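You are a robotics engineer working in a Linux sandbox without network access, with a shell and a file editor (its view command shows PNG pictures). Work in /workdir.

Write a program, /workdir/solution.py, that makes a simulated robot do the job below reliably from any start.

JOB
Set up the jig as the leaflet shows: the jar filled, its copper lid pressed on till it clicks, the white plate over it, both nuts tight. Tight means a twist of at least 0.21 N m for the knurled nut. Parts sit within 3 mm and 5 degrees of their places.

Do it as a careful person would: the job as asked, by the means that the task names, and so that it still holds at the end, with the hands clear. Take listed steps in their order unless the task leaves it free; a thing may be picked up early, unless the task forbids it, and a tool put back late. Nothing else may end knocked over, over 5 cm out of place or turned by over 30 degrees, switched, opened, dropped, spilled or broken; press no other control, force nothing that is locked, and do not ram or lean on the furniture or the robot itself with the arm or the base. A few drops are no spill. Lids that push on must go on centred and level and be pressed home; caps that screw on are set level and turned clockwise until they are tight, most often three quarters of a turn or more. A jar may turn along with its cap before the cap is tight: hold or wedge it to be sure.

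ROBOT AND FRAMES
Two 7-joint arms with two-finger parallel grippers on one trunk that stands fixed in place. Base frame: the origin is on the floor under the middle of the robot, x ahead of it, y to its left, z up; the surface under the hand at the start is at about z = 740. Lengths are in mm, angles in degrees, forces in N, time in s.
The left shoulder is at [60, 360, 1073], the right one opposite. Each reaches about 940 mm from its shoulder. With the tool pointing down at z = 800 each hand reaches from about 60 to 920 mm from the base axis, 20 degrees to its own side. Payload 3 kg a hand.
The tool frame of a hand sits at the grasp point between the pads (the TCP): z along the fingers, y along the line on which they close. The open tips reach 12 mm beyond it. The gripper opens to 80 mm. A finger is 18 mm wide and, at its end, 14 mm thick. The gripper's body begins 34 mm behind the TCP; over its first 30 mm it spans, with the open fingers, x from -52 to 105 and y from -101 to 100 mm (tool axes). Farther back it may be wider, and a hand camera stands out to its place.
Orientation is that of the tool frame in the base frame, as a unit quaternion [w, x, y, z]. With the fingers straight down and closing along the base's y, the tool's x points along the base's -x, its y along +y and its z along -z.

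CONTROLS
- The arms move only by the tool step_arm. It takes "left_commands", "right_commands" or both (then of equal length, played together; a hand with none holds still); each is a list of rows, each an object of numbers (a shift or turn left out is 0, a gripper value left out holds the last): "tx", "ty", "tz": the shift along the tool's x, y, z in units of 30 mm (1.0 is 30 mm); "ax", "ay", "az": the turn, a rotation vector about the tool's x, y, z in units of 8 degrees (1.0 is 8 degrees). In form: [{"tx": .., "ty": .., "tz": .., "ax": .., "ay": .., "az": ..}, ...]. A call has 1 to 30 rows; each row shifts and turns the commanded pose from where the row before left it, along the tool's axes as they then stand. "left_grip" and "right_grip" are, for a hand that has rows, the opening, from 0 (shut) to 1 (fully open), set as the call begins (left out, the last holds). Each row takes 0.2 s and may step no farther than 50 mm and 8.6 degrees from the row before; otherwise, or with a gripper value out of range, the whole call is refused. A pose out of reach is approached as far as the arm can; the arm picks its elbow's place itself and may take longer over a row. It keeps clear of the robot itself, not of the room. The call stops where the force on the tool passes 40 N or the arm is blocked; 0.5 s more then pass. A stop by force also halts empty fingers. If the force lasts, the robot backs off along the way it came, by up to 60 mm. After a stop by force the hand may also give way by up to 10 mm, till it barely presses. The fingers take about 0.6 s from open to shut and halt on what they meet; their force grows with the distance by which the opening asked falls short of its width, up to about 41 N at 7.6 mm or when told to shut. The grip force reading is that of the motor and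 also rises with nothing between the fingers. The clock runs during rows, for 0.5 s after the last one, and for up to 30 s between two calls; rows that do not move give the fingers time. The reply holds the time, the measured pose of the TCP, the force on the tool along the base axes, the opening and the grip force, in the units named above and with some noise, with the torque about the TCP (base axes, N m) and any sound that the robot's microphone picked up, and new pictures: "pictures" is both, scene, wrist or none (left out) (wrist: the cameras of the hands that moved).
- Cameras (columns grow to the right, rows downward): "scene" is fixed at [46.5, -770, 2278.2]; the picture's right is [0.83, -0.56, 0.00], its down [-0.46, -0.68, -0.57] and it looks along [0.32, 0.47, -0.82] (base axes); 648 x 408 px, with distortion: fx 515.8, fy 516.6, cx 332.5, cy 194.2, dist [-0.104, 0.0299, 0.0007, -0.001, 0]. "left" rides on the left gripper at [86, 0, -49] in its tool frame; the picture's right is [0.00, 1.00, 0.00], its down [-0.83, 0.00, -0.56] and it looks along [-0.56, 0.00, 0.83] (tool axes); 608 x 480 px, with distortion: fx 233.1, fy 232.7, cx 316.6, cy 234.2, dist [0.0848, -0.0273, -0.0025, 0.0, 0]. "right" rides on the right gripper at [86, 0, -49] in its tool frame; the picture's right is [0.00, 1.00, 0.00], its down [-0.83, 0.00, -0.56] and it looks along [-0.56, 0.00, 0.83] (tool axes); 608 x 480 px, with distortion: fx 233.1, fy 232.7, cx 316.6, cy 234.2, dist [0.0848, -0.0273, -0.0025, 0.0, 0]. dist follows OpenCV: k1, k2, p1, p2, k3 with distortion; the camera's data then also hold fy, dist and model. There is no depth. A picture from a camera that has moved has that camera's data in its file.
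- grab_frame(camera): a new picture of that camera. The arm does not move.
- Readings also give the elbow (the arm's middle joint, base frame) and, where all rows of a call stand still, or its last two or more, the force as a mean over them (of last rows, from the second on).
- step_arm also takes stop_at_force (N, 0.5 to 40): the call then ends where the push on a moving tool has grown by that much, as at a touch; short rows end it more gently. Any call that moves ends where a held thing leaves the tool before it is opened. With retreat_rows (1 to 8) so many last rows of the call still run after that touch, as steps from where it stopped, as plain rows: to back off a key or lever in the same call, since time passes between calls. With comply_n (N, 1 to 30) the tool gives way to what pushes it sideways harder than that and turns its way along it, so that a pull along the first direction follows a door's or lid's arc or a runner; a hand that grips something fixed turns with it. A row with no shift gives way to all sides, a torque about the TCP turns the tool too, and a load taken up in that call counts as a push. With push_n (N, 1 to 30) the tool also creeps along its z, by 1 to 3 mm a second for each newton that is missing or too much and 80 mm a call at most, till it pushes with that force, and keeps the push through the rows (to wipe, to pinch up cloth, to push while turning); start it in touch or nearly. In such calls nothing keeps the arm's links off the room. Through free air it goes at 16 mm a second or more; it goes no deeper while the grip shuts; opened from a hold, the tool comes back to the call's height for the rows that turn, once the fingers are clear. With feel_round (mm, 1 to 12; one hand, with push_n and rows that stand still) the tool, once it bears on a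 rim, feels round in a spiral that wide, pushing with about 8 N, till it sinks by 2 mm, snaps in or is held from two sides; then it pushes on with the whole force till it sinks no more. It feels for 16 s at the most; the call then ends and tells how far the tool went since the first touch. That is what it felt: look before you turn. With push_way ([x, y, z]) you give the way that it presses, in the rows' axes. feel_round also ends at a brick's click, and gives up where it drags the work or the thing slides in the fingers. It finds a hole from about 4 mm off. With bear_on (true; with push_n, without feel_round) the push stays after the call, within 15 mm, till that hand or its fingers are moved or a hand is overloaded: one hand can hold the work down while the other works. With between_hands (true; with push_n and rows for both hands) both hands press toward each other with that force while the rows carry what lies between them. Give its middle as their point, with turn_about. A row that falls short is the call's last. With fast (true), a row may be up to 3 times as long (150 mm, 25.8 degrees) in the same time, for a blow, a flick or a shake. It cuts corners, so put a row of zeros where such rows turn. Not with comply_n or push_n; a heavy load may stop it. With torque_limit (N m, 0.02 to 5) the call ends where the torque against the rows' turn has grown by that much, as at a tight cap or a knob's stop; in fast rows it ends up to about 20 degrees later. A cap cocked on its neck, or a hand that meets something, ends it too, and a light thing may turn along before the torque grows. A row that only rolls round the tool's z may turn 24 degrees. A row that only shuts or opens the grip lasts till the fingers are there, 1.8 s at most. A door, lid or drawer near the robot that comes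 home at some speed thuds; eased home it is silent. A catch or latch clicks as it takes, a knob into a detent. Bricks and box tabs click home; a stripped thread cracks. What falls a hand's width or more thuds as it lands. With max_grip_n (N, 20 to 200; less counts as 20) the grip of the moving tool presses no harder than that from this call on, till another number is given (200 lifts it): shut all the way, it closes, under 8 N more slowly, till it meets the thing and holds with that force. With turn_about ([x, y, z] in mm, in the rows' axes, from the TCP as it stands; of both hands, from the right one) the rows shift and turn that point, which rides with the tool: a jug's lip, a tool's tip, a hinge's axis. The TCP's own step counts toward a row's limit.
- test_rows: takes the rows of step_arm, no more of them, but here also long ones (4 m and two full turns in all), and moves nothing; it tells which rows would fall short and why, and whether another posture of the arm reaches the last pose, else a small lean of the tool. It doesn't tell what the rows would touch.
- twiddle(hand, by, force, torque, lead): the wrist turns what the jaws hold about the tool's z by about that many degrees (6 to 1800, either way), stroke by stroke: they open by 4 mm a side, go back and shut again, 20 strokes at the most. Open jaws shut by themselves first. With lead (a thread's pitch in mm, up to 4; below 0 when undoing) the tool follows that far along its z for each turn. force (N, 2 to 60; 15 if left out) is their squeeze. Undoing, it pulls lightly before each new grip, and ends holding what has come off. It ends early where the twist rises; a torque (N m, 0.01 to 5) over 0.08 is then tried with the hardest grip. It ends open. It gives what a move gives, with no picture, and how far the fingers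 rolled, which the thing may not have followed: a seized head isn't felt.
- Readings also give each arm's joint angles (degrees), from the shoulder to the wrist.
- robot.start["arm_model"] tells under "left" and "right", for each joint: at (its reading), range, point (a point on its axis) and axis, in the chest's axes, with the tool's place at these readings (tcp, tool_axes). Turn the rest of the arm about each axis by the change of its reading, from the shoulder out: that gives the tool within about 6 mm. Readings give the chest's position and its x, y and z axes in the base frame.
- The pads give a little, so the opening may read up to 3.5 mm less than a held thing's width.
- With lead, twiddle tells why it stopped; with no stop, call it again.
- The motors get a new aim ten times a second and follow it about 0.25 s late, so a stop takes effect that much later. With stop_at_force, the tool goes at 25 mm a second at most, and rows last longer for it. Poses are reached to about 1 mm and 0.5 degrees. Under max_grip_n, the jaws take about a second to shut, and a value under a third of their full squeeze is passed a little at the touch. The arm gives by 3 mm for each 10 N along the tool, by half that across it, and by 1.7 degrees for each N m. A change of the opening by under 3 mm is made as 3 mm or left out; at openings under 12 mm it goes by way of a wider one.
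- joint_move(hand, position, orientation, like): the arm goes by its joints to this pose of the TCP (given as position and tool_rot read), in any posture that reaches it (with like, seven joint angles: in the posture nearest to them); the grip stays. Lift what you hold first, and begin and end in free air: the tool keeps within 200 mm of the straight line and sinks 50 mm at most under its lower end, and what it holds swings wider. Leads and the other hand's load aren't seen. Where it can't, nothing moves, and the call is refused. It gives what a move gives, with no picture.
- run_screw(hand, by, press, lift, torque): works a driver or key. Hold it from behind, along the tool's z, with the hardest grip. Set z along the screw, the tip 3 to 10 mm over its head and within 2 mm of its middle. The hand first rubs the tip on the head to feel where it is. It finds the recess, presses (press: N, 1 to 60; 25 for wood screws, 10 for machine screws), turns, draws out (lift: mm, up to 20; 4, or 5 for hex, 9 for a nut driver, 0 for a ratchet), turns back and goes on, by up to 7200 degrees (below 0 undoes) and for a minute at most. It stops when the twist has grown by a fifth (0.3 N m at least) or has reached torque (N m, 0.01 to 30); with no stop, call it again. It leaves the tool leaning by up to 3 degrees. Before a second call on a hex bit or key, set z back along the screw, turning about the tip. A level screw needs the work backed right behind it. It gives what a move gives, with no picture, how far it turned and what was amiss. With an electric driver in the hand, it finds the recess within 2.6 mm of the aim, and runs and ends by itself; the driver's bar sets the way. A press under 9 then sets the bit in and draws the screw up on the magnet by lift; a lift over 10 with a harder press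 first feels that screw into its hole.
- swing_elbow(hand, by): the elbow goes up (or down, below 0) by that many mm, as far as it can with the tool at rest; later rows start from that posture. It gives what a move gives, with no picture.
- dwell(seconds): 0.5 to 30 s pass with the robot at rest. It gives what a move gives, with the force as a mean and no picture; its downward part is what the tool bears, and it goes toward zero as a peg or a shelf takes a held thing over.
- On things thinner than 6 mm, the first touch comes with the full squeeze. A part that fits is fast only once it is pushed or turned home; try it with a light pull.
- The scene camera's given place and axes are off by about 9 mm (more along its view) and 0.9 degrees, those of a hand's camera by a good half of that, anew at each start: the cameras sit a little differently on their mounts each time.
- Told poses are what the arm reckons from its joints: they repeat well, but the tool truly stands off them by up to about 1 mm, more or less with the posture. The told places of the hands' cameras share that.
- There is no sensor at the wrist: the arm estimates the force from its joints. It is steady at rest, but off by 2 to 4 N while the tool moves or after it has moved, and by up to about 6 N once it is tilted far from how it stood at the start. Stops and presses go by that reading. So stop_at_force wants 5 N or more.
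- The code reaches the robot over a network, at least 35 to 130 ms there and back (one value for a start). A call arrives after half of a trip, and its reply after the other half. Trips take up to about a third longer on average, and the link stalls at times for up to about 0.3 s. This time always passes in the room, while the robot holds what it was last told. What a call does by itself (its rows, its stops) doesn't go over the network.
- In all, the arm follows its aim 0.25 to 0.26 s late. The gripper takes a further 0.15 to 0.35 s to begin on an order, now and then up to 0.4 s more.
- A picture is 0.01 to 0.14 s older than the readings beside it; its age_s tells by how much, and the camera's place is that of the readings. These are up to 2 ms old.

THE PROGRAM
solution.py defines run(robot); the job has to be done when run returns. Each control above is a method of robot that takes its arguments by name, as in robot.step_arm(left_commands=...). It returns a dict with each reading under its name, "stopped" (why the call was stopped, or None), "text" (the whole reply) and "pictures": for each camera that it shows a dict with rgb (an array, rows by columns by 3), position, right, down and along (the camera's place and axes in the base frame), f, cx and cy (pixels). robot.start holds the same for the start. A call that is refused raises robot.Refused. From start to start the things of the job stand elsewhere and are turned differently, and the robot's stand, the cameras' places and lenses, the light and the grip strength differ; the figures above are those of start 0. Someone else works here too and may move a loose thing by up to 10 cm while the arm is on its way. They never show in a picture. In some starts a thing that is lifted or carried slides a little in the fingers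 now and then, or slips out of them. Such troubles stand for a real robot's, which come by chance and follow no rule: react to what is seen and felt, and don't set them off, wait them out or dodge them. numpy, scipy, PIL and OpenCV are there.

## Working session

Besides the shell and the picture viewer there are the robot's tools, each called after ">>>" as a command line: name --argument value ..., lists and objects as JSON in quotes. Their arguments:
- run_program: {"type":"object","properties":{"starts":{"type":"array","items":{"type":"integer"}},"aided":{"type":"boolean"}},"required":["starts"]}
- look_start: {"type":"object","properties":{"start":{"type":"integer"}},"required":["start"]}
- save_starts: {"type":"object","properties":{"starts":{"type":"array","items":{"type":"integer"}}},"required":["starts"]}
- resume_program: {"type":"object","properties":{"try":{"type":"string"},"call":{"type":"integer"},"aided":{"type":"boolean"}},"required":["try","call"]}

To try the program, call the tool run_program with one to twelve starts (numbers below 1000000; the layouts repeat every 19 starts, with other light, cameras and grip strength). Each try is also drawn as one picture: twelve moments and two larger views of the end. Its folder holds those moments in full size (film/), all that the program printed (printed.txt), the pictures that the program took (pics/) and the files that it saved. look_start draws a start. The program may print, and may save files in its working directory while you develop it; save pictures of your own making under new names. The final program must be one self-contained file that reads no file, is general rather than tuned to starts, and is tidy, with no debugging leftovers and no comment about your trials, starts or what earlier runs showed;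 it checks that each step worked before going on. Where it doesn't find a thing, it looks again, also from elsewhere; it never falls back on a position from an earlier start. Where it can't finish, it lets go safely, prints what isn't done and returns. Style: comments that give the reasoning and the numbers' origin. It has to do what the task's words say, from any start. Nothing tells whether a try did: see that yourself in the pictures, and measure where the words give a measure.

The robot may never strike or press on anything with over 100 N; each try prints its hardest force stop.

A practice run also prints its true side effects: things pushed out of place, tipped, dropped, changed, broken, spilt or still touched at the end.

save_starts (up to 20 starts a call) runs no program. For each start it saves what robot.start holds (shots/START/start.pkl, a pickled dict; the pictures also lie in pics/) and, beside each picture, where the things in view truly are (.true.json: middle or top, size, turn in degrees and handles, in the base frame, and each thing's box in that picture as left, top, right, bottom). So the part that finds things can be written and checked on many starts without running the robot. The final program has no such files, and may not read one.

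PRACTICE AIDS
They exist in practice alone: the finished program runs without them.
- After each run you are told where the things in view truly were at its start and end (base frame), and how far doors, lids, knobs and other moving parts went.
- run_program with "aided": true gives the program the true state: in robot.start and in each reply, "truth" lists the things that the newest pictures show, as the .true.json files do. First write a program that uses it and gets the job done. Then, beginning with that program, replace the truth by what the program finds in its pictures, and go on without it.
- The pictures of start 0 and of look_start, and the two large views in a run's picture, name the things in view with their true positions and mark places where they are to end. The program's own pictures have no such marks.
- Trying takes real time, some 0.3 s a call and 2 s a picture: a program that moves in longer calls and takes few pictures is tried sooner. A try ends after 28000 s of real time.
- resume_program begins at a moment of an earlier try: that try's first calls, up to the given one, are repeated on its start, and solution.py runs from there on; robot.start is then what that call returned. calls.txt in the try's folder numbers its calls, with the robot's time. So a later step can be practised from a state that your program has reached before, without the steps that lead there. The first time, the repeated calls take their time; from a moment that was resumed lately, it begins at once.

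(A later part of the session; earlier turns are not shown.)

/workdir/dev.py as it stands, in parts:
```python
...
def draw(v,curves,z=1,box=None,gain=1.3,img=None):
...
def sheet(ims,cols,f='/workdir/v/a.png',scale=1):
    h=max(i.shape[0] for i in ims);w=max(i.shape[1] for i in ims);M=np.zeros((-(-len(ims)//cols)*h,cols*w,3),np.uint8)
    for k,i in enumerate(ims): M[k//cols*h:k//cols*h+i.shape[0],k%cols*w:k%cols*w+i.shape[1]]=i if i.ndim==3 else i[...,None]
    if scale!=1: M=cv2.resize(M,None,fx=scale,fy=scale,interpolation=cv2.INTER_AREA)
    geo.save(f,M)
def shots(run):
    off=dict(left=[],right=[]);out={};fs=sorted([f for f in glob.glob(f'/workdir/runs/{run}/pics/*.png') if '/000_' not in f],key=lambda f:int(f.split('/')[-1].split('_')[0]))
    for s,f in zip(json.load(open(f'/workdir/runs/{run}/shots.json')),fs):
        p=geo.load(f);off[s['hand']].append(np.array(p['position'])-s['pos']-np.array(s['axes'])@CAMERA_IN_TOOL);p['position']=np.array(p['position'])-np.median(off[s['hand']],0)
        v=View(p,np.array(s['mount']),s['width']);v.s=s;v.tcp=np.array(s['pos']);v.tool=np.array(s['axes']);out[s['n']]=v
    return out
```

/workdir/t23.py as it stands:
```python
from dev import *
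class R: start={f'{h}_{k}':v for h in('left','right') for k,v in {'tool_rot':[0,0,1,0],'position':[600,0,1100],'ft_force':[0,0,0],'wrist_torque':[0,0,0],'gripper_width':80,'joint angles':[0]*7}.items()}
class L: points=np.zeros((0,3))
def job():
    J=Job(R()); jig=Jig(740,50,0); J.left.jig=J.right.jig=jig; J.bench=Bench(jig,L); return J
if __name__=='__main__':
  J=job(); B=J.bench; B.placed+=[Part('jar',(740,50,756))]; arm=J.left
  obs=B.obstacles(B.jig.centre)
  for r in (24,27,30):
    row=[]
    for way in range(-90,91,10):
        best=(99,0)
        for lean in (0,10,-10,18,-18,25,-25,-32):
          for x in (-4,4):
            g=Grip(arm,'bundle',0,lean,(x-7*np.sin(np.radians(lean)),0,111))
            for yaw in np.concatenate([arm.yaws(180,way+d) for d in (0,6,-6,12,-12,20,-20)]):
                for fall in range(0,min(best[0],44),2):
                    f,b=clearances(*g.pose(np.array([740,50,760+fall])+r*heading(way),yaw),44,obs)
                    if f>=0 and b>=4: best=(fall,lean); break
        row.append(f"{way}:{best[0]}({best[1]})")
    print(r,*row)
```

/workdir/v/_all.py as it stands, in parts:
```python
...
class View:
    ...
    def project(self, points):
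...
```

```bash
cd /workdir; sed -n 421,830p src/p5.py; cat src/z_dev.py
```

```text
                # A lying part is next taken with the wrist over its top end, which should be toward the robot.
                away = 3 * (1 + axis @ unit(at(spot - grip.arm.shoulder, 0))) * (abs(lean) > 45)
                yield Seat(cost + away + 0.2 * abs(wrap(lean, 90)), spot + depth * UP - at(axis, 0) * part.height / 2, yaw, axis)

    def set_down(self, seat):
        arm = self.grip.arm
        arm.lower(self.carry(seat, 12) - 5)
        self.check_held()
        self.let_go()

    def put_aside(self):
        """Set the held part down on the table, so that the hand is free."""
        grip = self.grip
        part = grip.held()
        grip.arm.rise(grip.arm.aim[2] + 12)
        seats = [s._replace(cost=s.cost + 0.008 * abs(s.yaw - grip.arm.angles[0])
                            + grip.arm.awkwardness(*grip.pose(*s[1:]), s.yaw, grip.opening, self.bench.obstacles(s.foot)))
                 for s in self.table_seats(grip, part, (0, 90 * np.sign(grip.lean)), self.bench.clear_spots(part, grip.arm)[:2])]
        seat = min(seats, key=lambda s: s.cost, default=None)
        if seat is None or seat.cost == np.inf:
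            grip.arm.lower(TABLE + TIP)
            self.let_go()
        else:
            self.set_down(seat)
        return grip.arm.position

    def relay(self, parts):
        """Set a part that cannot be put in place from where it lies down anew: upright, or else a step nearer to it."""
        for part in parts:
            spots = {arm: self.bench.clear_spots(part, arm) for arm in self.arms}
            for leans in ((0, 8, -8), (90, -90, 100, -100, 107, -107))[:1 + (90 in RESTS[part.kind] and part.tilt > 30)]:
                _, found, grip, seat = self.plan([part], lambda g, p: self.table_seats(g, p, leans, spots[g.arm]))
                if found:
                    self.pick(*found, grip)
                    self.set_down(seat)
                    self.survey(seat.foot)
                    return
        if not any(self.pull_clear(part) for part in parts):
            raise Failed(f"the hand cannot get at the {parts[0]}")

    def pinches(self, part, arm):
        """Poses in which the fingers fit round a part, however it then sits in them: cost, TCP, angles, opening."""
        skin, obstacles = part.surface(), self.bench.obstacles(part.middle, but=part)
        leans = [(pitch, 0) for pitch in PITCHES] + list(itertools.product((0, 18, -25), (20, -20)))
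        for yaw, (pitch, roll) in itertools.product(arm.yaws(15, bearing(part.axis)), leans):
            axes = tool_axes(yaw, pitch, roll)
            opening, length = np.ptp(skin @ axes[:, 1]) + 6, np.ptp(skin @ heading(yaw))
            twist = abs(wrap(yaw - bearing(part.axis), 90)) * (part.tilt > 20)      # as the jaws square it up
            reach = hang(axes)[0] + (opening / 2 + 14.5) * abs(axes[2, 1])
            rise = max(skin[:, 2].min() + reach + TIP_GAP - part.middle[2], 0)
            for along, up in itertools.product((0, 0.2, -0.2, 0.35, -0.35), (rise, rise + 4)):
                if opening <= 80 and up < TIP - 2:
                    tcp = part.middle + along * length * heading(yaw) - up * tool_axes(yaw, 0, roll)[:, 2]
                    cost = arm.awkwardness(tcp, axes, yaw, opening, obstacles) + 0.05 * abs(pitch) + 0.2 * (twist + abs(roll) + up)
                    if cost < np.inf:
                        yield cost + 15 * abs(along), tcp, np.array([yaw, pitch, roll], float), opening

    def pull_clear(self, part):
        """The last resort for a part that lies against something, or far out: pinch it anyhow, and lay it in the open as it is."""
        bench, options = self.bench, []
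        under = at(part.middle, part.surface()[:, 2].min())
        for arm in self.arms:
            pinches = sorted(self.pinches(part, arm), key=lambda p: p[0])[:20]
            for (cost, tcp, angles, opening), (dear, spot) in itertools.product(pinches, bench.clear_spots(part, arm)):
                goal = tcp + spot - under
                cost += dear + arm.awkwardness(goal, tool_axes(*angles), angles[0], opening, bench.obstacles(spot, but=part))
                if cost < np.inf and apart(spot, under) > 30:
                    options.append((cost, arm, tcp, angles, opening, goal))
        if not options:
            return False
        cost, arm, tcp, angles, opening, goal = min(options, key=lambda o: o[0])
        self.note("pull clear", part, round(cost, 1), arm.name, tcp, angles, opening, goal)
        self.travel(arm, at(tcp, TRAVEL + 20), angles)
        arm.move(tcp + 60 * UP, opening=opening)
        arm.settle(tcp + 60 * UP, angles)
        if arm.lower(tcp[2]) and arm.position[2] > tcp[2] + 6:
            return False
        arm.jaws(0, 20)
        bench.loose.remove(part)
        grip = Grip(arm, part.kind, *angles[:2], ORIGIN)
        grip.holding(part)
        if arm.width > 5 and arm.follow(*low_way(grip, goal + 12 * UP, angles, bench.cloud(), bench.risk)):
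            arm.lower(goal[2] - 3)
        arm.jaws(opening)
        arm.rise(arm.aim[2] + 25, step=13)
        self.survey(grip.held().middle)
        return True

    def fetch(self, kind, seats, snug=False):
        """Grip a part so that it can be put in one of the seats. Gives that seat."""
        for _ in range(6):
            self.find_all(kind, self.working.position)
            parts = [p for p in self.bench.loose if p.kind == kind]
            # One that has fallen into the jar would be in the way of the others.
            parts = [p for p in parts if apart(p.middle, self.bench.jig.centre) < DISC_RADIUS] or parts
            if not parts:
                raise Failed(f"no {kind} was found")
            _, found, grip, seat = self.plan(parts, seats, snug)
            if found:
                self.pick(*found, grip)
                return seat
            self.relay(parts)
        raise Failed(f"no way was found to put the {kind} in place")


# ---------------------------------------------------------------------------
# The job
# ---------------------------------------------------------------------------
# Where each part's foot comes to rest: the heights of the stack, added up.
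SEAT = {"ring": BASE_TOP, "jar": DISC_TOP, "bundle": DISC_TOP + JAR_FLOOR, "lid": DISC_TOP + 131,
        "spacer": SHOULDER, "plate": SHOULDER + 25, "washer": SHOULDER + 35, "nut": SHOULDER + 43}
NUT_LOOSE = STUD_TOP - 8        # a nut slides down this far before its thread takes

# A step of the job. One that puts a part in place is done when `count` parts of its kind are in place.
Step = collections.namedtuple("Step", "name act side kind count", defaults=[0, None, 1])


class Job(Handler):
    def __init__(self, robot):
        super().__init__(robot)
        self.offsets = {}       # how far each kind of part was last seen to stand off its place
        self.run_down_nuts = set()

    def place_of(self, kind, arm, side=0):
        """Where a part belongs, as this arm's own camera has measured the jig."""
        return at(arm.jig.post(side), SEAT[kind] + arm.jig.rise)

    def measure(self, kind, arm, side=0, views=None):
        """Fit a part in its place. Gives it and the views, or None if it is not there."""
        foot = self.place_of(kind, arm, side)
        if kind == "nut" and side not in self.run_down_nuts:
            foot[2] += NUT_LOOSE - SEAT["nut"]
        views = views or self.look_round(arm, foot, TRAVEL + 10)
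        part, share = fit_part(Part(kind, foot, spin(arm.jig.yaw + 90)), views, 4, 0.7, 0.01)
        self.note("confirm", kind, part.foot - foot, round(part.tilt, 1), round(share, 2), len(views))
        if share > 0.8 * ENOUGH[kind][1] and np.linalg.norm(part.foot - foot) < 4.5:
            self.offsets[kind] = at(part.foot - foot, 0)
            return part
        return None

    def confirm(self, kind, side=0):
        """Look at a part that has just been let go: on the hand's way up and, in doubt, from all round."""
        arm = self.working
        views = [arm.look()]
        arm.rise(TRAVEL + 20)
        part = self.measure(kind, arm, side, views + [arm.look()]) or self.measure(kind, arm, side)
        if not part:
            raise Retry(f"the {kind} is not in its place", self.place_of(kind, arm, side))
        self.bench.placed.append(part)

    def put_ring(self, _):
        seat = self.fetch("ring", lambda g, _: [Seat(0, self.place_of("ring", g.arm), yaw) for yaw in g.arm.yaws(7.5)])
        self.lower_into(self.carry(seat, 16), 2.8, 4, 1.2)
        self.let_go()
        self.confirm("ring")

    def put_jar(self, _):
        def label_to_front(grip, jar):
            label = bearing(jar.axes[:, 0] @ frame_about(jar.axis, grip.yaw))
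            yaw = grip.arm.mid_yaw + wrap(self.bench.jig.yaw + 180 - label - grip.arm.mid_yaw)
            return [Seat(0, self.place_of("jar", grip.arm) + self.offsets["ring"], yaw)]

        seat = self.fetch("jar", label_to_front)
        self.lower_into(self.carry(seat, 28), 7, 4, 1.2)
        self.let_go()
        self.confirm("jar")
        self.look_into_jar()

    def look_into_jar(self):
        """Measure the jar and see which bundles stand in it: each one that goes in can shift the others."""
        arm, bench = self.working, self.bench
        views = self.look_round(arm, arm.jig.centre, TRAVEL + 10)
        jar = self.measure("jar", arm, views=views)
        if not jar:
            raise Failed("the jar does not stand in the ring")
        bench.placed = [p for p in bench.placed if p.kind not in ("jar", "bundle")] + [jar]
        bench.loose = [p for p in bench.loose if not jar.covers(p.middle)]
        bundles = bundles_in(jar, views)
        self.note("confirm", "bundles", [b.foot for b in bundles])
        for bundle in bundles:      # one that has dropped into the middle leaves no room for the rest
            (bench.placed if len(bundles) == 3 or apart(bundle.foot, jar.foot) > 20 else bench.loose).append(bundle)

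    def places_in_jar(self):
        """Places for the next bundle, from the jar's middle, with the least gap that each leaves to those after it."""
        middle = at(self.working.jig.centre, 0) + self.offsets["jar"]
        inside = [at(p.foot, 0) - middle for p in self.bench.in_place("bundle")]
        # Beside the studs the hand gets lowest with the bundles at about 30, 150 and 270 degrees.
        ways = np.arange(0, 360, 3) if inside else (33, 36, 144, 147)
        spots = np.array([r * heading(self.bench.jig.yaw + way) for r in (26, 28) for way in ways])
        gaps = np.min([np.linalg.norm(spots - p, axis=1) - BUNDLE_WIDTH for p in inside] + [np.full(len(spots), 5.0)], 0)
        if len(inside) == 1:
            gaps = np.minimum(gaps, np.max(np.minimum(np.linalg.norm(spots - spots[:, None], axis=-1) - BUNDLE_WIDTH, gaps), 1))
        wanted = (gaps > gaps.max() - 1.5) & (np.linalg.norm(spots, axis=1) > 27 * (len(inside) < 2))
        return list(zip(spots[wanted], gaps[wanted]))

    def put_bundle(self, _):
        places, before = self.places_in_jar(), len(self.bench.in_place("bundle"))

        def lowest(grip, _):
            """The hand stops at the jar's rim, so the bundle has to be let go a little over the floor."""
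            middle = self.place_of("bundle", grip.arm) + self.offsets["jar"]
            return [Seat(fall - 2 * gap, middle + spot + fall * UP, yaw) for spot, gap in places
                    for skew in (0, 10, -10) for yaw in grip.arm.yaws(180, round(bearing(spot)) + skew)
                    for fall in (8, 11, 14, 18, 24, 32, 40)] * bool(abs(grip.lean) < 33)

        seat = self.fetch("bundle", lowest, snug=True)
        self.lower_into(self.carry(seat, SEAT["jar"] + SIZE["jar"][1] + 14 - seat.foot[2]), 14, 1.5, 1.5)
        # The open fingers can wedge in the jar's rim and would lift it: first step to where it is wider.
        self.let_go(aside=7 * unit(at(self.working.jig.centre - self.working.aim, 0)) + 4 * UP)
        self.look_into_jar()
        if len(self.bench.in_place("bundle")) <= before:
            raise Retry("the bundle does not stand in the jar", seat.foot)

    def put_lid(self, _):
        seat = self.fetch("lid", lambda g, _: [Seat(0, self.place_of("lid", g.arm) + self.offsets["jar"], yaw)
                                               for yaw in g.arm.yaws(7.5)] * bool(abs(g.lean) < 1))
        arm = self.working
        z, clicks = self.carry(seat, 24), arm.clicks
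        self.lower_into(z, 5, 6, 1.0)
        for push in (22, 30, 30):
            arm.press(push, 8)
            self.note("push", arm.position, round(arm.position[2] - z, 1), arm.force)
            if arm.clicks > clicks:
                break
        else:
            raise Failed("the lid did not click")
        # The push bends the arm and drags the jar aside: ease off before letting go.
        arm.press(3, 10)
        self.note("ease", arm.position, arm.force)
        self.let_go()
        self.confirm("lid")

    def jar_error(self, arm):
        """The lid as it sits on the jar, and the shift and the turn that would set the jar exactly right."""
        lid = self.measure("lid", arm)
        if not lid:
            raise Failed("the lid does not sit on the jar")
        jar = Part("jar", self.place_of("jar", arm) + self.offsets["lid"], spin(arm.jig.yaw + 180))
        for distance, z in ((115, 920), (150, 900), (135, 945)):
            front = at(arm.jig.centre + distance * arm.jig.front, z)
            self.travel(arm, front, (arm.jig.yaw, 0, 0))
            arm.move(front)
            skew = label_skew(jar, arm.look())
            if skew is not None:
                break
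        # If the label does not show now, the jar keeps the turn that it was given by its label when it was set down.
        return lid, -self.offsets["lid"], -(skew or 0.0)

    def true_up_jar(self, _):
        """The jar has 2.6 mm of play and may have turned a little: set it right by its lid."""
        arm = self.left
        # Aim for well under half of the 3 mm and 5 degrees allowed; settle for a little more if that takes long.
        for mm, degrees in [(1.3, 2.0)] * 4 + [(2.0, 3.0)] * 2 + [(2.6, 4.0)] * 2:
            lid, shift, twist = self.jar_error(arm)
            self.note("true up", shift, round(twist, 1))
            if np.linalg.norm(shift) < mm and abs(twist) < degrees:
                return
            tcp, angles = at(lid.foot, SEAT["lid"] + arm.jig.rise + TIP + 4), np.array([arm.mid_yaw + 60, 0, 0])
            self.travel(arm, at(tcp, TRAVEL), angles)
            arm.move(tcp + 30 * UP, opening=OPENINGS["lid"][0])
            arm.lower(tcp[2])
            arm.settle(tcp, angles)
            arm.jaws(80)
            arm.anchor()
            arm.settle(arm.position + shift, arm.angles + (twist, 0, 0))
            arm.jaws(OPENINGS["lid"][1])
            arm.rise(arm.aim[2] + 25, step=13)
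        raise Failed("the jar could not be set right")

    def put_plate(self, _):
        seat = self.fetch("plate", lambda g, _: [Seat(0, self.place_of("plate", g.arm), yaw) for yaw in g.arm.yaws(180, g.arm.jig.yaw + 90)])
        self.lower_into(self.carry(seat, STUD_TOP + 14 - seat.foot[2]), 15, 4, 0.6)
        self.let_go()
        self.confirm("plate")

    def put_on_stud(self, kind, side):
        rest = NUT_LOOSE if kind == "nut" else SEAT[kind]

        def lowest(grip, _):
            """As low on the stud as the hand gets, and at least 10 mm down it."""
            foot = self.place_of(kind, grip.arm, side) + (rest - SEAT[kind]) * UP
            return [Seat(0.1 * fall, foot + fall * UP, yaw) for yaw in grip.arm.yaws(15)
                    for fall in {"spacer": (12, 24, 36, 48), "washer": (0, 6, 13), "nut": (0,)}[kind]] * bool(abs(grip.lean) < 53)

        seat = self.fetch(kind, lowest)
        z = self.carry(seat, STUD_TOP + 14 - seat.foot[2])
        self.lower_into(z, STUD_TOP - 4 - seat.foot[2], 4 if seat.foot[2] < rest + 3 else 0, 0.6)
        self.let_go()
        self.confirm(kind, side)

    def stalls(self, arm, tcp):
        """Whether the nut withstands the hardest grip.

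        The twist that the wrist reads ripples by 0.15 N m, too much to tell 0.21 by. But the head
        has twelve corners: if it stands still, the pads ride up them and part by 0.9 mm. That
        takes 0.28 N m of a weak grip (22 N) and 0.5 N m of a strong one (41 N).
        """
        arm.move(tcp, np.array([arm.mid_yaw, 0, 0]), opening=OPENINGS["nut"][0])
        arm.jaws(0)
        widths = []
        for _ in range(16):     # 48 degrees clockwise, which takes in a whole climb
            arm.play([{"az": 0.375}])
            widths.append(arm.width)
            self.note("twist", arm.width, arm.torque[2])
        arm.jaws(OPENINGS["nut"][0])
        arm.anchor()
        return np.max(widths - np.minimum.accumulate(widths)) > 0.45

    def tighten(self, side):
        arm = self.left if side > 0 else self.right
        seated, angles = self.place_of("nut", arm, side) + 16 * UP, np.array([arm.mid_yaw, 0, 0])
        self.travel(arm, at(seated, TRAVEL), angles)
        arm.move(seated + 48 * UP, opening=OPENINGS["nut"][0])
        arm.settle(seated + 48 * UP, angles)
        arm.lower(seated[2] + NUT_LOOSE - SEAT["nut"])
        for call in range(8):       # it takes 6.1 turns of the M8 thread; a call makes about two and a half
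            arm.read(self.robot.twiddle(hand=arm.name, by=1800, force=20, torque=0.35, lead=1.25))
            arm.anchor()
            self.note("twiddle", arm.position, arm.angles, arm.width, arm.stopped, [l for l in arm.text.split("\n") if "roll" in l])
            tight = (call >= 2 or arm.stopped) and self.stalls(arm, seated)
            if tight:
                break
        arm.rise(arm.aim[2] + 25, step=13)
        if not tight:
            raise Failed("the nut keeps turning")
        self.run_down_nuts.add(side)
        if not self.measure("nut", arm, side):
            raise Failed("the nut is stuck before it is down on its washer")

    def steps(self):
        """In the leaflet's order."""
        sides = ((-1, "right", 1), (1, "left", 2))

        def on_studs(kind):
            return [Step(f"the {name} {kind}", lambda s: self.put_on_stud(kind, s), side, kind, n) for side, name, n in sides]

        return [Step("the ring", self.put_ring, 0, "ring"), Step("the jar", self.put_jar, 0, "jar"),
                *(Step(f"bundle {n}", self.put_bundle, 0, "bundle", n) for n in (1, 2, 3)),
                Step("the lid", self.put_lid, 0, "lid"), Step("truing up the jar", self.true_up_jar),
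                *on_studs("spacer"), Step("the plate", self.put_plate, 0, "plate"), *on_studs("washer"), *on_studs("nut"),
                *(Step(f"tightening the {name} nut", self.tighten, side) for side, name, _ in sides)]

    def dropped_in(self, step, place):
        """Whether a part that was lost near its place has fallen into it."""
        bench = self.bench
        if apart(place, bench.jig.post(step.side)) < 90:
            if step.kind == "bundle":
                self.look_into_jar()
            elif len(bench.in_place(step.kind)) < step.count:
                part = self.measure(step.kind, self.working, step.side)
                if part:    # the lid still wants its push
                    (bench.loose if step.kind == "lid" else bench.placed).append(part)
        return len(bench.in_place(step.kind)) >= step.count

    def attempt(self, step):
        """Do a step. After a mishap: free the hand, look at the place, and go at it again."""
        kind, place = step.kind, None
        for _ in range(8):
            try:
                if self.grip:
                    place = self.put_aside()
                if kind and place is not None and not self.dropped_in(step, place):
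                    self.survey(place)
                if not kind:
                    return step.act(step.side)
                while len(self.bench.in_place(kind)) < step.count:
                    step.act(step.side)
                return None
            except Retry as trouble:
                print(f"{step.name}: {trouble}; looking again")
                place = trouble.place
        raise Failed("it went wrong again and again")

    def stand_down(self):
        """Leave nothing in the hand, and the hands clear of the jig."""
        if self.grip and self.grip.kind == "lid" and self.grip.held().foot[2] > SEAT["lid"] - 3:
            self.let_go()       # it is on the jar, and may be fast
        with contextlib.suppress(Retry, self.robot.Refused):
            if self.grip:
                self.put_aside()
        if self.grip:
            self.grip.arm.lower(TABLE + TIP + TIP_GAP)
            self.let_go()
        if self.working:
            self.park(self.working)

    def run(self):
        steps = self.steps()
        try:
            self.get_bearings()
            while steps:
                self.note("==", steps[0].name)
                self.attempt(steps[0])
                steps.pop(0)
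        except (Failed, Retry, self.robot.Refused, ValueError) as trouble:    # ValueError: a fit with nothing to go by
            print(f"Stopped: {trouble}. Not done: {', '.join(step.name for step in steps)}.")
        self.stand_down()


def run(robot):
    Job(robot).run()


# ======== development only ========
import traceback, json, sys, pickle
np.set_printoptions(suppress=True, precision=1, linewidth=200)
_LOG = []; _J = []
class _Spy:
    def __init__(s, robot): s._r, s.n, s.start, s.Refused, s.t = robot, 0, robot.start, robot.Refused, 0
    def __getattr__(s, name):
        def call(**kw):
            rep = s.rep = getattr(s._r, name)(**kw); s.n += 1; s.t = rep.get("time_s", s.t)
            if "left_joint angles" in rep: _J.append(f"{s.n} {name} " + " | ".join(" ".join(f"{a:.0f}" for a in list(rep[h + "_joint angles"]) + list(rep[h + "_position"])) for h in ("left", "right")))
            keys = ('time_s', 'left_', 'right_', 'chest', 'left joints', 'right joints')
            extra = [l for l in rep.get("text", "").split("\n") if not l.startswith(keys)]
            if name == "grab_frame":
                arm = getattr(s.job, kw["camera"])
                s.shots.append(dict(n=s.n, hand=arm.name, mount=list(arm.mount), width=arm.width, pos=list(arm.position), axes=arm.axes.tolist(), truth=[(t["name"], t["centre"], t["yaw"], t["tilt"]) for t in rep.get("truth", [])]))
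                s.truth = rep.get("truth", []) or s.truth
            elif extra and name == "step_arm":
                extra = [l.replace("the force on the tool changed by as much as was asked", "touch").split("; the commanded")[0] for l in extra if not l.startswith("stops so far") and "as much as was asked" not in l]
                if not extra: return rep
                _LOG.append(f"      {s.n} {extra}"[:260])
            return rep
        return call
def _note(self, *words):
    if words[0] == "==":
        self.robot.kind = [w for w in words[1].split() if not w.isdigit()][-1]
        b = self.bench; P = lambda p: (p.kind, p.foot, p.axes)
        pickle.dump(dict(step=words[1], arms=[(a.mount, vars(a.jig), a.camera_offsets, a.plain_joints, a.aim, a.angles) for a in self.arms], leaflet=b.leaflet.points.astype(np.float32), rest=b.rest and P(b.rest),
                         loose=[P(p) for p in b.loose], placed=[P(p) for p in b.placed], offsets=self.offsets, working=self.working.name), open(f"state_{self.robot.n}.pkl", "wb"))
    _LOG.append(f"{self.robot.n} " + " ".join(str(w).replace("\n", "|") for w in words))
    if words[0] in ("survey", "confirm", "stray", "true up"):
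        _LOG.append("      TRUE " + str([(*map(int, t["centre"]), t["tilt"]) + (t["yaw"],) * (self.robot.kind == "jar") for t in self.robot.truth if t["name"].split()[-1] == self.robot.kind]))
    if words[0] == "INHAND":
        T = [t for t in self.robot.truth if t["name"].split()[-1] == words[1]]
        if T:
            t = min(T, key=lambda t: np.linalg.norm(t["centre"] - words[2])); _LOG[-1] += f" true off {(t['centre'] - words[2]) @ spin(self.working.angles[0])} tilt {t['tilt']}"
Handler.note = _note
def run(robot):
    spy = _Spy(robot); spy.shots = []; spy.truth = []
    job = spy.job = Job(spy)
    import builtins
    def say(*a): _LOG.append(f"{spy.n} PRINT " + " ".join(map(str, a))); builtins.print(spy.n, *a)
    globals()["print"] = say
    try:
        job.run()
    except Exception:
        _LOG.append(traceback.format_exc()); builtins.print(spy.n, traceback.format_exc()[-120:])
    open("joints.txt", "w").write("\n".join(_J)); open("log.txt", "w").write("\n".join(_LOG)); json.dump(spy.shots, open("shots.json", "w"))
```

```bash
cd /workdir; cat show.sh inj.py mk.py; python inj.py 046 | cut -c1-220 | head -80
```

```text
show () 
{ 
    awk -v a=$2 -v b=$3 '{n=$1+0; if($1 ~ /^[0-9]+$/) cur=n; if(cur>=a && cur<=b) print}' runs/$1/log.txt | grep -v "look [012]\|released\| way " | cut -c1-${4:-170} | awk '!(/TRUE/ && $0==prev){print} /TRUE/{prev=$0}'
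}
import sys,glob,re
for d in sorted(glob.glob(f'/workdir/runs/{sys.argv[1]}_*'),key=lambda d:int(d.split('start')[-1])):
    L=open(d+'/log.txt').read().split('\n'); print('#####',d.split('/')[-1]); last=None; want=False
    for l in L:
        l=re.sub(' +',' ',l.strip())
        if l.startswith('TRUE'):
            if want and l!=last: print('     ',l[:150]); last=l
            want=False; continue
        want=bool(re.search('stray|survey',l))
        if 'slipped from' in l: continue
        if re.search('INJECT|PRINT|stray|Trace|Error|UNWI|dabbed|limit|blocked|stopped in row \d+ .*force',l) or ('plan' in l and 'tilt 0 ' not in l) or ('SLIP' in l and 'stopped' in l): print('  ',l[:150])
"""mk.py [TRY CALL LAST] [drops-dict]  -> solution.py"""
import sys,glob,base64,zlib
s=''.join(open(f).read() for f in sorted(glob.glob('/workdir/src/p*.py'))+['/workdir/src/z_dev.py'])
a=sys.argv[1:]
if a and a[-1].startswith('{'):
    s+=f"\nDROPS={a.pop()}\n"+open('/workdir/exp/inject.py').read()
if a:
    s+=f"\nSTATE={base64.b64encode(zlib.compress(open(f'/workdir/runs/{a[0]}/state_{a[1]}.pkl','rb').read()))!r}\nLAST={a[2]!r}\n"+open('/workdir/exp/restore.py').read()
open('/workdir/solution.py','w').write(s)
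##### 046_start3
   133 INJECT spacer 26 34 [ 739.1 -102.3 889.3]
   167 stray spacer at (784, -175) z749.7 t90 spot 0.84 colour 1.00 share 0.96 | 0:1.19 90:1.96 90:1.84
      TRUE [(783, -175, 750, 90), (569, -84, 752, 0)]
   193 plan spacer at (784, -175) tilt 90 cost 15.5 right yaw 117 lean 72 [-5.9 -0. 14. ] [ 721.1 -476.1 749.7] 150 [-0.9 0.5 0. ]
   234 stray spacer at (709, -472) z749.7 t90 spot 0.79 colour 1.00 share 0.99 | 0:1.16 90:1.99 91:1.87
      TRUE [(709, -472, 750, 90), (740, -45, 890, 0)]
   234 plan spacer at (709, -472) tilt 90 cost 11.9 right yaw 149 lean 50 [-6.8 0. 14. ] [740.3 145.1 889.5] -15 [0. 0. 1.]
   250 INJECT spacer 50 63 [687.1 134.4 818.1]
   286 stray spacer at (813, 344) z752.5 t0 spot 0.40 colour 0.37 share 0.28 | 0:0.65 90:0.61 98:0.61
      TRUE [(692, 137, 764, 0), (740, -45, 890, 0)]
   310 stray spacer at (733, 375) z749.7 t90 spot 0.35 colour 0.41 share 0.25 | 0:0.49 90:0.66 84:0.57
   326 stray spacer at (779, 156) z764.5 t0 spot 0.32 colour 1.00 share 0.10 | 0:1.10 90:1.06 30:1.05
   342 stray spacer at (774, 149) z764.5 t0 spot 0.31 colour 1.00 share 0.07 | 0:1.07 90:1.05 3:0.96
   366 stray spacer at (786, 155) z761.7 t90 spot 0.35 colour 1.00 share 0.09 | 0:1.05 90:1.09 31:1.04
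   378 UNWIND [137.8, -15.6, -125.9, 152.1, -34.4, 22.6, -57.2]
   384 stray spacer at (471, 216) z752.5 t0 spot 0.34 colour 0.48 share 0.09 | 0:0.58 90:0.56 49:0.51
   400 stray spacer at (650, 432) z749.7 t90 spot 0.31 colour 0.44 share 0.19 | 0:0.63 90:0.63 91:0.59
   424 stray spacer at (705, 795) z752.5 t0 spot 0.42 colour 0.55 share 0.06 | 0:0.61 90:0.61 1:0.44
   439 stray spacer at (978, 781) z749.7 t90 spot 0.33 colour 0.63 share 0.19 | 0:0.79 90:0.82 77:0.78
   454 stray spacer at (728, 392) z749.7 t90 spot 0.31 colour 0.37 share 0.24 | 0:0.50 90:0.61 49:0.48
   488 stray spacer at (841, 780) z752.5 t0 spot 0.37 colour 0.67 share 0.14 | 0:0.81 90:0.77 23:0.77
   504 stray spacer at (727, 409) z749.7 t90 spot 0.36 colour 0.40 share 0.19 | 0:0.50 90:0.59 84:0.54
   520 stray spacer at (773, 789) z752.5 t0 spot 0.35 colour 0.67 share 0.12 | 0:0.79 90:0.77 14:0.70
   545 stray spacer at (608, -147) z749.7 t90 spot 0.35 colour 0.40 share 0.12 | 0:0.47 90:0.53 89:0.47
   561 stray spacer at (611, -147) z749.7 t90 spot 0.33 colour 0.43 share 0.12 | 0:0.50 90:0.56 90:0.49
   577 stray spacer at (758, -67) z764.5 t0 spot 0.30 colour 0.97 share 0.11 | 0:1.08 90:1.07 80:0.92
   601 stray spacer at (732, -369) z752.5 t0 spot 0.36 colour 0.72 share 0.34 | 0:0.94 90:0.88 2:0.95
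   617 stray spacer at (706, -57) z761.7 t90 spot 0.29 colour 1.00 share 0.07 | 0:1.04 90:1.07 75:0.94
   633 stray spacer at (792, -47) z761.7 t90 spot 0.28 colour 1.00 share 0.06 | 0:1.04 90:1.06 31:0.88
   657 stray spacer at (733, -369) z749.7 t90 spot 0.39 colour 0.65 share 0.31 | 0:0.94 90:0.95 3:0.94
   673 stray spacer at (650, -214) z749.7 t90 spot 0.37 colour 0.53 share 0.10 | 0:0.62 90:0.63 2:0.51
   689 stray spacer at (650, -212) z749.7 t90 spot 0.36 colour 0.54 share 0.09 | 0:0.62 90:0.63 90:0.56
   713 stray spacer at (778, -253) z749.7 t90 spot 0.45 colour 0.31 share 0.17 | 0:0.30 90:0.36 85:0.36
   729 stray spacer at (807, -344) z749.7 t90 spot 0.32 colour 0.26 share 0.09 | 0:0.27 90:0.35 80:0.35
   745 stray spacer at (733, -371) z752.5 t0 spot 0.30 colour 0.68 share 0.26 | 0:0.95 89:0.83 4:0.85
   747 UNWIND [61.0, 56.3, -91.0, 110.9, 58.4, 79.2, 12.0]
   772 stray spacer at (790, -260) z749.7 t90 spot 0.34 colour 0.37 share 0.06 | 0:0.36 90:0.43 90:0.32
   788 stray spacer at (460, -309) z749.7 t90 spot 0.33 colour 0.59 share 0.11 | 0:0.67 90:0.69 92:0.58
   788 UNWIND [104.5, -25.8, -112.2, 153.1, -57.3, 28.6, -136.0]
   806 stray spacer at (640, -405) z749.7 t90 spot 0.32 colour 0.51 share 0.17 | 0:0.52 90:0.68 88:0.56
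   806 PRINT Stopped: no spacer was found. Not done: the left spacer, the plate, the right washer, the left washer, the right nut, the left nut.
##### 046_start4
   140 INJECT spacer 19 25 [730.8 -89.5 912.4]
   174 stray spacer at (779, -270) z749.7 t90 spot 0.68 colour 0.97 share 0.81 | 0:1.06 90:1.78 90:1.67
      TRUE [(651, -25, 752, 0), (779, -270, 750, 90)]
   230 stray spacer at (706, -410) z749.7 t90 spot 0.85 colour 1.00 share 0.97 | 0:1.07 90:1.97 90:1.85
      TRUE [(740, -45, 890, 0), (707, -410, 750, 90)]
   230 plan spacer at (706, -410) tilt 90 cost 10.8 right yaw 82 lean 50 [-7.1 0. 14. ] [738.4 145.6 888.4] -15 [0. 0. 1.]
   245 INJECT spacer 64 69 [725.3 187.3 923.1]
   281 stray spacer at (731, 293) z752.5 t0 spot 0.89 colour 0.98 share 1.00 | 0:1.98 91:1.13 0:1.87
      TRUE [(740, -45, 890, 0), (731, 293, 752, 180)]
   342 INJECT washer 23 29 [ 724.7 -108.2 924.9]
   376 stray washer at (702, -100) z744.0 t0 spot 0.79 colour 0.99 share 1.00 | 0:1.99 90:1.25 1:1.87
      TRUE [(736, -267, 744, 0), (703, -100, 744, 180)]
   389 INJECT washer 24 30 [ 730.1 -102.2 920.1]
   423 stray washer at (731, -162) z744.0 t0 spot 0.99 colour 0.99 share 1.00 | 0:1.99 91:1.10 0:1.88
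      TRUE [(732, -163, 744, 0), (703, -100, 744, 180)]
   461 INJECT washer 53 59 [674.2 133. 914.4]
   497 stray washer at (501, 85) z744.0 t0 spot 0.40 colour 0.39 share 0.14 | 0:0.54 90:0.48 69:0.52
      TRUE [(740, -45, 916, 0), (695, 139, 756, 180)]
   523 UNWIND [-100.0, -23.7, 126.1, 150.1, 51.4, 24.2, -121.0]
   533 stray washer at (474, 216) z744.0 t0 spot 0.35 colour 0.59 share 0.10 | 0:0.69 90:0.66 18:0.62
   549 stray washer at (651, 447) z751.7 t90 spot 0.34 colour 0.48 share 0.25 | 0:0.65 90:0.73 93:0.69
   551 UNWIND [-110.2, 27.2, 129.5, 149.3, -26.8, 51.7, -140.3]
   569 stray washer at (468, 212) z751.7 t90 spot 0.33 colour 0.62 share 0.11 | 0:0.72 90:0.73 29:0.58
   594 stray washer at (798, -254) z751.7 t90 spot 0.34 colour 0.40 share 0.07 | 0:0.37 90:0.47 67:0.36
   600 UNWIND [98.4, -28.8, -68.5, 141.2, -33.1, 55.2, 32.3]
   614 stray washer at (469, -139) z751.7 t90 spot 0.33 colour 0.45 share 0.04 | 0:0.48 90:0.48 46:0.48
   630 stray washer at (627, -240) z751.7 t90 spot 0.32 colour 0.41 share 0.17 | 0:0.53 90:0.58 56:0.49
   663 stray washer at (651, 478) z749.0 t61 spot 0.36 colour 0.45 share 0.26 | 0:0.45 90:0.46 61:0.59
   679 stray washer at (835, 416) z751.7 t90 spot 0.31 colour 0.43 share 0.30 | 0:0.59 90:0.73 69:0.55
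   695 stray washer at (728, 462) z751.7 t90 spot 0.27 colour 0.38 share 0.24 | 0:0.54 90:0.62 87:0.52
   718 stray washer at (875, -269) z751.7 t90 spot 0.32 colour 0.42 share 0.12 | 0:0.43 90:0.55 92:0.45
   743 stray washer at (849, 776) z751.7 t90 spot 0.39 colour 0.71 share 0.12 | 0:0.79 90:0.84 8:0.69
   759 stray washer at (658, 767) z751.7 t90 spot 0.32 colour 0.38 share 0.22 | 0:0.42 88:0.60 76:0.49
   775 stray washer at (777, 791) z751.7 t90 spot 0.31 colour 0.77 share 0.22 | 0:0.84 90:0.98 90:0.88
   809 stray washer at (716, 795) z751.7 t57 spot 0.39 colour 0.77 share 0.15 | 0:0.45 91:0.45 57:0.79
   825 stray washer at (926, 774) z751.0 t32 spot 0.38 colour 0.69 share 0.29 | 0:0.72 90:0.74 32:0.87
   841 stray washer at (996, 776) z762.2 t69 spot 0.36 colour 0.54 share 0.48 | 0:0.58 90:0.75 69:0.89/workdir/inj.py:11: SyntaxWarning: invalid escape sequence '\d'
  if re.search('INJECT|PRINT|stray|Trace|Error|UNWI|dabbed|limit|blocked|stopped in row \d+ .*force',l) or ('plan' in l and 'tilt 0 ' not in l) or ('SLIP' in l and 'stopped' in l): print('  ',l[:150])
```

```bash
cd /workdir; cat dev.py t29.py; ls runs | tail -20
```

```text
import glob,json,sys,pickle,time
src=''.join(open(f).read() for f in sorted(glob.glob('/workdir/src/p*.py')))
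open('/workdir/v/_all.py','w').write(src)
exec(compile(src,'/workdir/v/_all.py','exec'))
import geo
np.set_printoptions(suppress=True,linewidth=200,precision=2)
def pics(run,h): return [geo.load(f) for f in sorted(glob.glob(f'/workdir/runs/{run}/pics/*_{h}.png')) if '/000_' not in f]
def truth_of(s):
    out={}
    for c in('scene','left','right'):
        for t in json.load(open(f'/workdir/shots/{s%19}/pics/000_{c}.true.json'))['things']: out[t['name'],tuple(t['centre'])]=t
    return list(out.values())
def draw(v,curves,z=1,box=None,gain=1.3,img=None):
    im=np.clip((v.picture['rgb'].astype(np.float32) if img is None else img)*gain,0,255).astype(np.uint8)
    if box is None: box=(0,0,im.shape[1],im.shape[0])
    x0,y0,x1,y1=[int(a) for a in box]
    im=cv2.warpAffine(im,np.array([[z,0,-x0*z],[0,z,-y0*z]],float),((x1-x0)*z,(y1-y0)*z),flags=cv2.INTER_CUBIC)
    for P in curves:
        for u in (v.project(P) if P.shape[1]==3 else P):
            if np.all(np.abs(u)<1e4): cv2.circle(im,(int(round((u[0]-x0)*z)),int(round((u[1]-y0)*z))),1 if z>1 else 0,(255,0,0) if P.shape[1]==3 else (0,255,0),-1)
    return im[::-1,::-1].copy()
def sheet(ims,cols,f='/workdir/v/a.png',scale=1):
    h=max(i.shape[0] for i in ims);w=max(i.shape[1] for i in ims);M=np.zeros((-(-len(ims)//cols)*h,cols*w,3),np.uint8)
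    for k,i in enumerate(ims): M[k//cols*h:k//cols*h+i.shape[0],k%cols*w:k%cols*w+i.shape[1]]=i if i.ndim==3 else i[...,None]
    if scale!=1: M=cv2.resize(M,None,fx=scale,fy=scale,interpolation=cv2.INTER_AREA)
    geo.save(f,M)
def shots(run):
    off=dict(left=[],right=[]);out={};fs=sorted([f for f in glob.glob(f'/workdir/runs/{run}/pics/*.png') if '/000_' not in f],key=lambda f:int(f.split('/')[-1].split('_')[0]))
    for s,f in zip(json.load(open(f'/workdir/runs/{run}/shots.json')),fs):
        p=geo.load(f);off[s['hand']].append(np.array(p['position'])-s['pos']-np.array(s['axes'])@CAMERA_IN_TOOL);p['position']=np.array(p['position'])-np.median(off[s['hand']],0)
        v=View(p,np.array(s['mount']),s['width']);v.s=s;v.tcp=np.array(s['pos']);v.tool=np.array(s['axes']);out[s['n']]=v
    return out
from t23 import *
import pickle
def load(run,n):
    S=pickle.load(open(f'/workdir/runs/{run}/state_{n}.pkl','rb')); J=job()
    for a,(mount,jig,offs,plain,aim,angles) in zip(J.arms,S['arms']):
        a.jig=Jig.__new__(Jig); vars(a.jig).update(jig)
    lf=Leaflet.__new__(Leaflet); lf.points=S['leaflet'].astype(float)
    b=J.bench=Bench(J.right.jig,lf); b.rest=S['rest'] and Part(*S['rest']); b.loose=[Part(*p) for p in S['loose']]; b.placed=[Part(*p) for p in S['placed']]
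    J.offsets=S['offsets']; J.working=getattr(J,S['working']); return J
if __name__=='__main__':
    print(sorted(glob.glob('runs/040_start15/state*')))
043_start14
043_start3
043_start5
044_start28
044_start29
044_start30
044_start31
044_start32
044_start33
045_start34
045_start35
045_start36
045_start37
045_start38
045_start39
045_start40
046_start3
046_start4
046_start6
046_start7
```

```bash
cd /workdir; cat > t36.py <<'E'
from dev import *
ims=[]
for run,lo,hi,P in (('046_start3',251,272,(692,137,764)),('046_start4',462,484,(695,139,756))):
    S=shots(run)
    for n,v in S.items():
        if lo<n<hi:
            u=v.project(np.array(P,float)); print(run,n,v.tcp,u)
            ims.append(draw(v,[np.array([P],float)+0],z=3,box=(u[0]-60,u[1]-50,u[0]+60,u[1]+50),gain=2.5))
sheet(ims,4)
E
python t36.py; . ./show.sh; show 046_start7 200 560 150 | head -70
```

```text
046_start3 255 [ 687.3  106.7 1015.6] [328.7 135.2]
046_start3 257 [686.9 106.8 992.9] [334.14 172.08]
046_start3 259 [687.6 106.2 992.2] [305.46 183.25]
046_start3 261 [687.8 106.2 992.6] [287.89 156.03]
046_start3 265 [696.4 136.2 998.6] [317.61 167.06]
046_start3 267 [696.7 137.3 998.4] [314.28 164.5 ]
046_start3 269 [696.2 136.9 998.5] [312.82 168.68]
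046_start3 271 [696.8 136.1 999. ] [315.31 169.77]
046_start4 466 [687.4 108.7 990.3] [333.73 139.83]
046_start4 468 [687.  108.  989.6] [335.47 175.73]
046_start4 470 [687.1 108.5 990. ] [301.73 183.71]
046_start4 472 [687.4 108.3 989.5] [286.01 152.93]
046_start4 476 [704.3 142.8 998.8] [318.78 155.23]
046_start4 478 [704.2 142.3 999.3] [309.05 155.93]
046_start4 480 [704.2 142.3 998.7] [308.95 166.23]
046_start4 482 [704.3 142.3 999. ] [318.36 167.58]
213 stray spacer at (736, -106) z752.5 t0 spot 0.80 colour 0.99 share 0.98 | 0:1.97 90:1.12 0:1.86
      TRUE [(651, -28, 752, 0), (736, -106, 752, 0)]
213 survey [737.7 -99.6 879.5] ['plate at (588, -194) z759 t0', 'nut at (746, -341) z749 t0', 'nut at (893, -289) z749 t0', 'washer at (713, -253) z74
213 plan spacer at (736, -106) tilt 0 cost 6.8 right yaw 90 lean 25 [ 0.  0. 19.] [740.  -44.2 889.8] 90 [0. 0. 1.]
224 grip 19.1 [ 736.7 -105.8  760. ] [ 0.4 -0.1 -0.9]
226 INHAND spacer [739.9 -44.7 962.7] seen [ 2.5  0.1 -0.3] 0.2 1.0 true off [-0.3 -0.1 -0.7] tilt 0
228 touch [740.3 -44.1 909.4] 0.6 [ 2.  -0.7  0.6]
233 confirm spacer [0.1 1.1 0. ] 0.0 0.81 2
      TRUE [(651, -28, 752, 0), (740, -45, 890, 0)]
233 == the left spacer
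233 plan spacer at (651, -28) tilt 0 cost 7.7 left yaw 8 lean -0 [ 0.   0.  25.5] [739.7 144.9 888.9] 0 [0. 0. 1.]
242 grip 19.1 [651.  -28.4 765.8] [0.4 0.  3.2]
244 INJECT spacer 55 62 [726.2 196.3 901.2]
      245 ['heard: thud']
245 SLIP spacer 24.1 [731.  183.7 935.9] left the tool
246 PRINT the left spacer: the spacer slipped from the fingers; looking again
255 confirm spacer [ 0.2 -3.1 -0. ] 0.0 0.13 4
      TRUE [(730, 293, 750, 90), (740, -45, 890, 0)]
278 stray spacer at (730, 293) z749.7 t90 spot 0.80 colour 1.00 share 0.95 | 0:1.17 90:1.95 90:1.84
278 survey [731.  183.8 948.4] ['bundle at (609, 387) z795 t0', 'spacer at (730, 293) z750 t90'] {}
278 plan spacer at (730, 293) tilt 90 cost 13.5 left yaw -92 lean -80 [ 5.  0. 14.] [737.4 295.8 750. ] 0 [-1.  0.  0.]
291 grip 19.0 [730.8 294.5 754.8] [ 1.  -0.5  1.1]
293 INHAND spacer [725.7 295.2 762.4] seen [ 2.6  0.1 -0.2] 89.8 0.95 true off [ 1.3  0.8 -0.4] tilt 90
321 stray spacer at (727, 293) z749.7 t90 spot 0.91 colour 1.00 share 0.99 | 0:1.15 90:1.99 90:1.85
      TRUE [(726, 293, 750, 90), (740, -45, 890, 0)]
321 survey [737.4 295.8 750. ] ['bundle at (698, 463) z795 t0', 'bundle at (835, 441) z796 t0', 'bundle at (609, 387) z795 t0', 'spacer at (727, 293) 
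321 plan spacer at (727, 293) tilt 90 cost 12.8 left yaw 1 lean -80 [ 5. -0. 14.] [737.4 295.8 750. ] 0 [-1.  0.  0.]
333 grip 18.7 [725.6 293.3 754.6] [ 0.5 -0.2  1. ]
335 INHAND spacer [725.2 296.8 762.6] seen [ 2.1 -0.2 -0.9] 90.1 0.9 true off [-0.2  0.2 -0.6] tilt 90
366 stray spacer at (725, 295) z749.7 t90 spot 0.91 colour 1.00 share 0.98 | 0:1.16 90:1.98 90:1.86
      TRUE [(725, 295, 750, 90), (740, -45, 890, 0)]
366 survey [737.4 295.8 750. ] ['bundle at (698, 463) z795 t0', 'bundle at (835, 441) z796 t0', 'bundle at (609, 387) z795 t0', 'spacer at (725, 295) 
366 plan spacer at (725, 295) tilt 90 cost 12.8 left yaw -0 lean -80 [ 5.2 -0.  14. ] [737.4 295.8 750. ] 0 [-1.  0.  0.]
379 grip 18.7 [723.4 294.6 755. ] [ 1.2 -0.1  1.5]
381 INHAND spacer [725.5 295.3 762.1] seen [ 2.1  0.2 -0.8] 89.8 0.9 true off [-0.5  0.7 -0.1] tilt 90
410 stray spacer at (725, 296) z749.7 t90 spot 0.91 colour 1.00 share 0.99 | 0:1.19 90:1.98 90:1.86
      TRUE [(725, 297, 750, 90), (740, -45, 890, 0)]
410 survey [737.4 295.8 750. ] ['bundle at (698, 463) z795 t0', 'bundle at (835, 441) z796 t0', 'bundle at (609, 387) z795 t0', 'spacer at (725, 296) 
410 plan spacer at (725, 296) tilt 90 cost 12.8 left yaw -0 lean -80 [ 5.  0. 14.] [737.4 295.8 750. ] 0 [-1.  0.  0.]
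422 grip 18.7 [723.1 296.2 754.4] [ 1.  -0.4  2.1]
424 INHAND spacer [725.1 295.8 761.6] seen [ 2.3  0.1 -0.9] 89.8 0.9 true off [-0.1  0.2 -0.6] tilt 90
451 stray spacer at (725, 296) z749.7 t90 spot 0.91 colour 1.00 share 0.99 | 0:1.19 90:1.99 90:1.86
451 survey [737.4 295.8 750. ] ['bundle at (698, 463) z795 t0', 'bundle at (835, 441) z796 t0', 'bundle at (609, 387) z795 t0', 'spacer at (725, 296) 
451 plan spacer at (725, 296) tilt 90 cost 12.8 left yaw 0 lean -80 [ 5. -0. 14.] [737.4 295.8 750. ] 0 [-1.  0.  0.]
463 grip 18.9 [724.1 297.  754.1] [ 1.7 -0.6  1.9]
465 INHAND spacer [725.3 296.  761.8] seen [ 1.6 -0.1 -0.2] 89.6 0.85 true off [-0.3 -0.   0.2] tilt 90
494 stray spacer at (724, 297) z749.7 t90 spot 0.91 colour 1.00 share 0.99 | 0:1.16 90:1.98 90:1.86
      TRUE [(724, 297, 750, 90), (740, -45, 890, 0)]
494 survey [737.4 295.8 750. ] ['bundle at (698, 463) z795 t0', 'bundle at (835, 441) z796 t0', 'bundle at (609, 387) z795 t0', 'spacer at (724, 297) 
494 plan spacer at (724, 297) tilt 90 cost 12.8 left yaw 1 lean -80 [ 5. -0. 14.] [737.4 295.8 750. ] 0 [-1.  0.  0.]
505 grip 18.8 [723.3 296.8 754.4] [ 1.2 -0.2  2.9]
507 INHAND spacer [725.6 295.5 761.8] seen [ 1.6 -0.2 -0.6] 90.3 0.9 true off [-0.6  0.5  0.2] tilt 90
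538 stray spacer at (725, 296) z749.7 t90 spot 0.92 colour 1.00 share 1.00 | 0:1.16 90:2.00 90:1.88
      TRUE [(725, 296, 750, 90), (740, -45, 890, 0)]
538 survey [737.4 295.8 750. ] ['bundle at (698, 463) z795 t0', 'bundle at (835, 441) z796 t0', 'bundle at (609, 387) z795 t0', 'spacer at (725, 296) 
```

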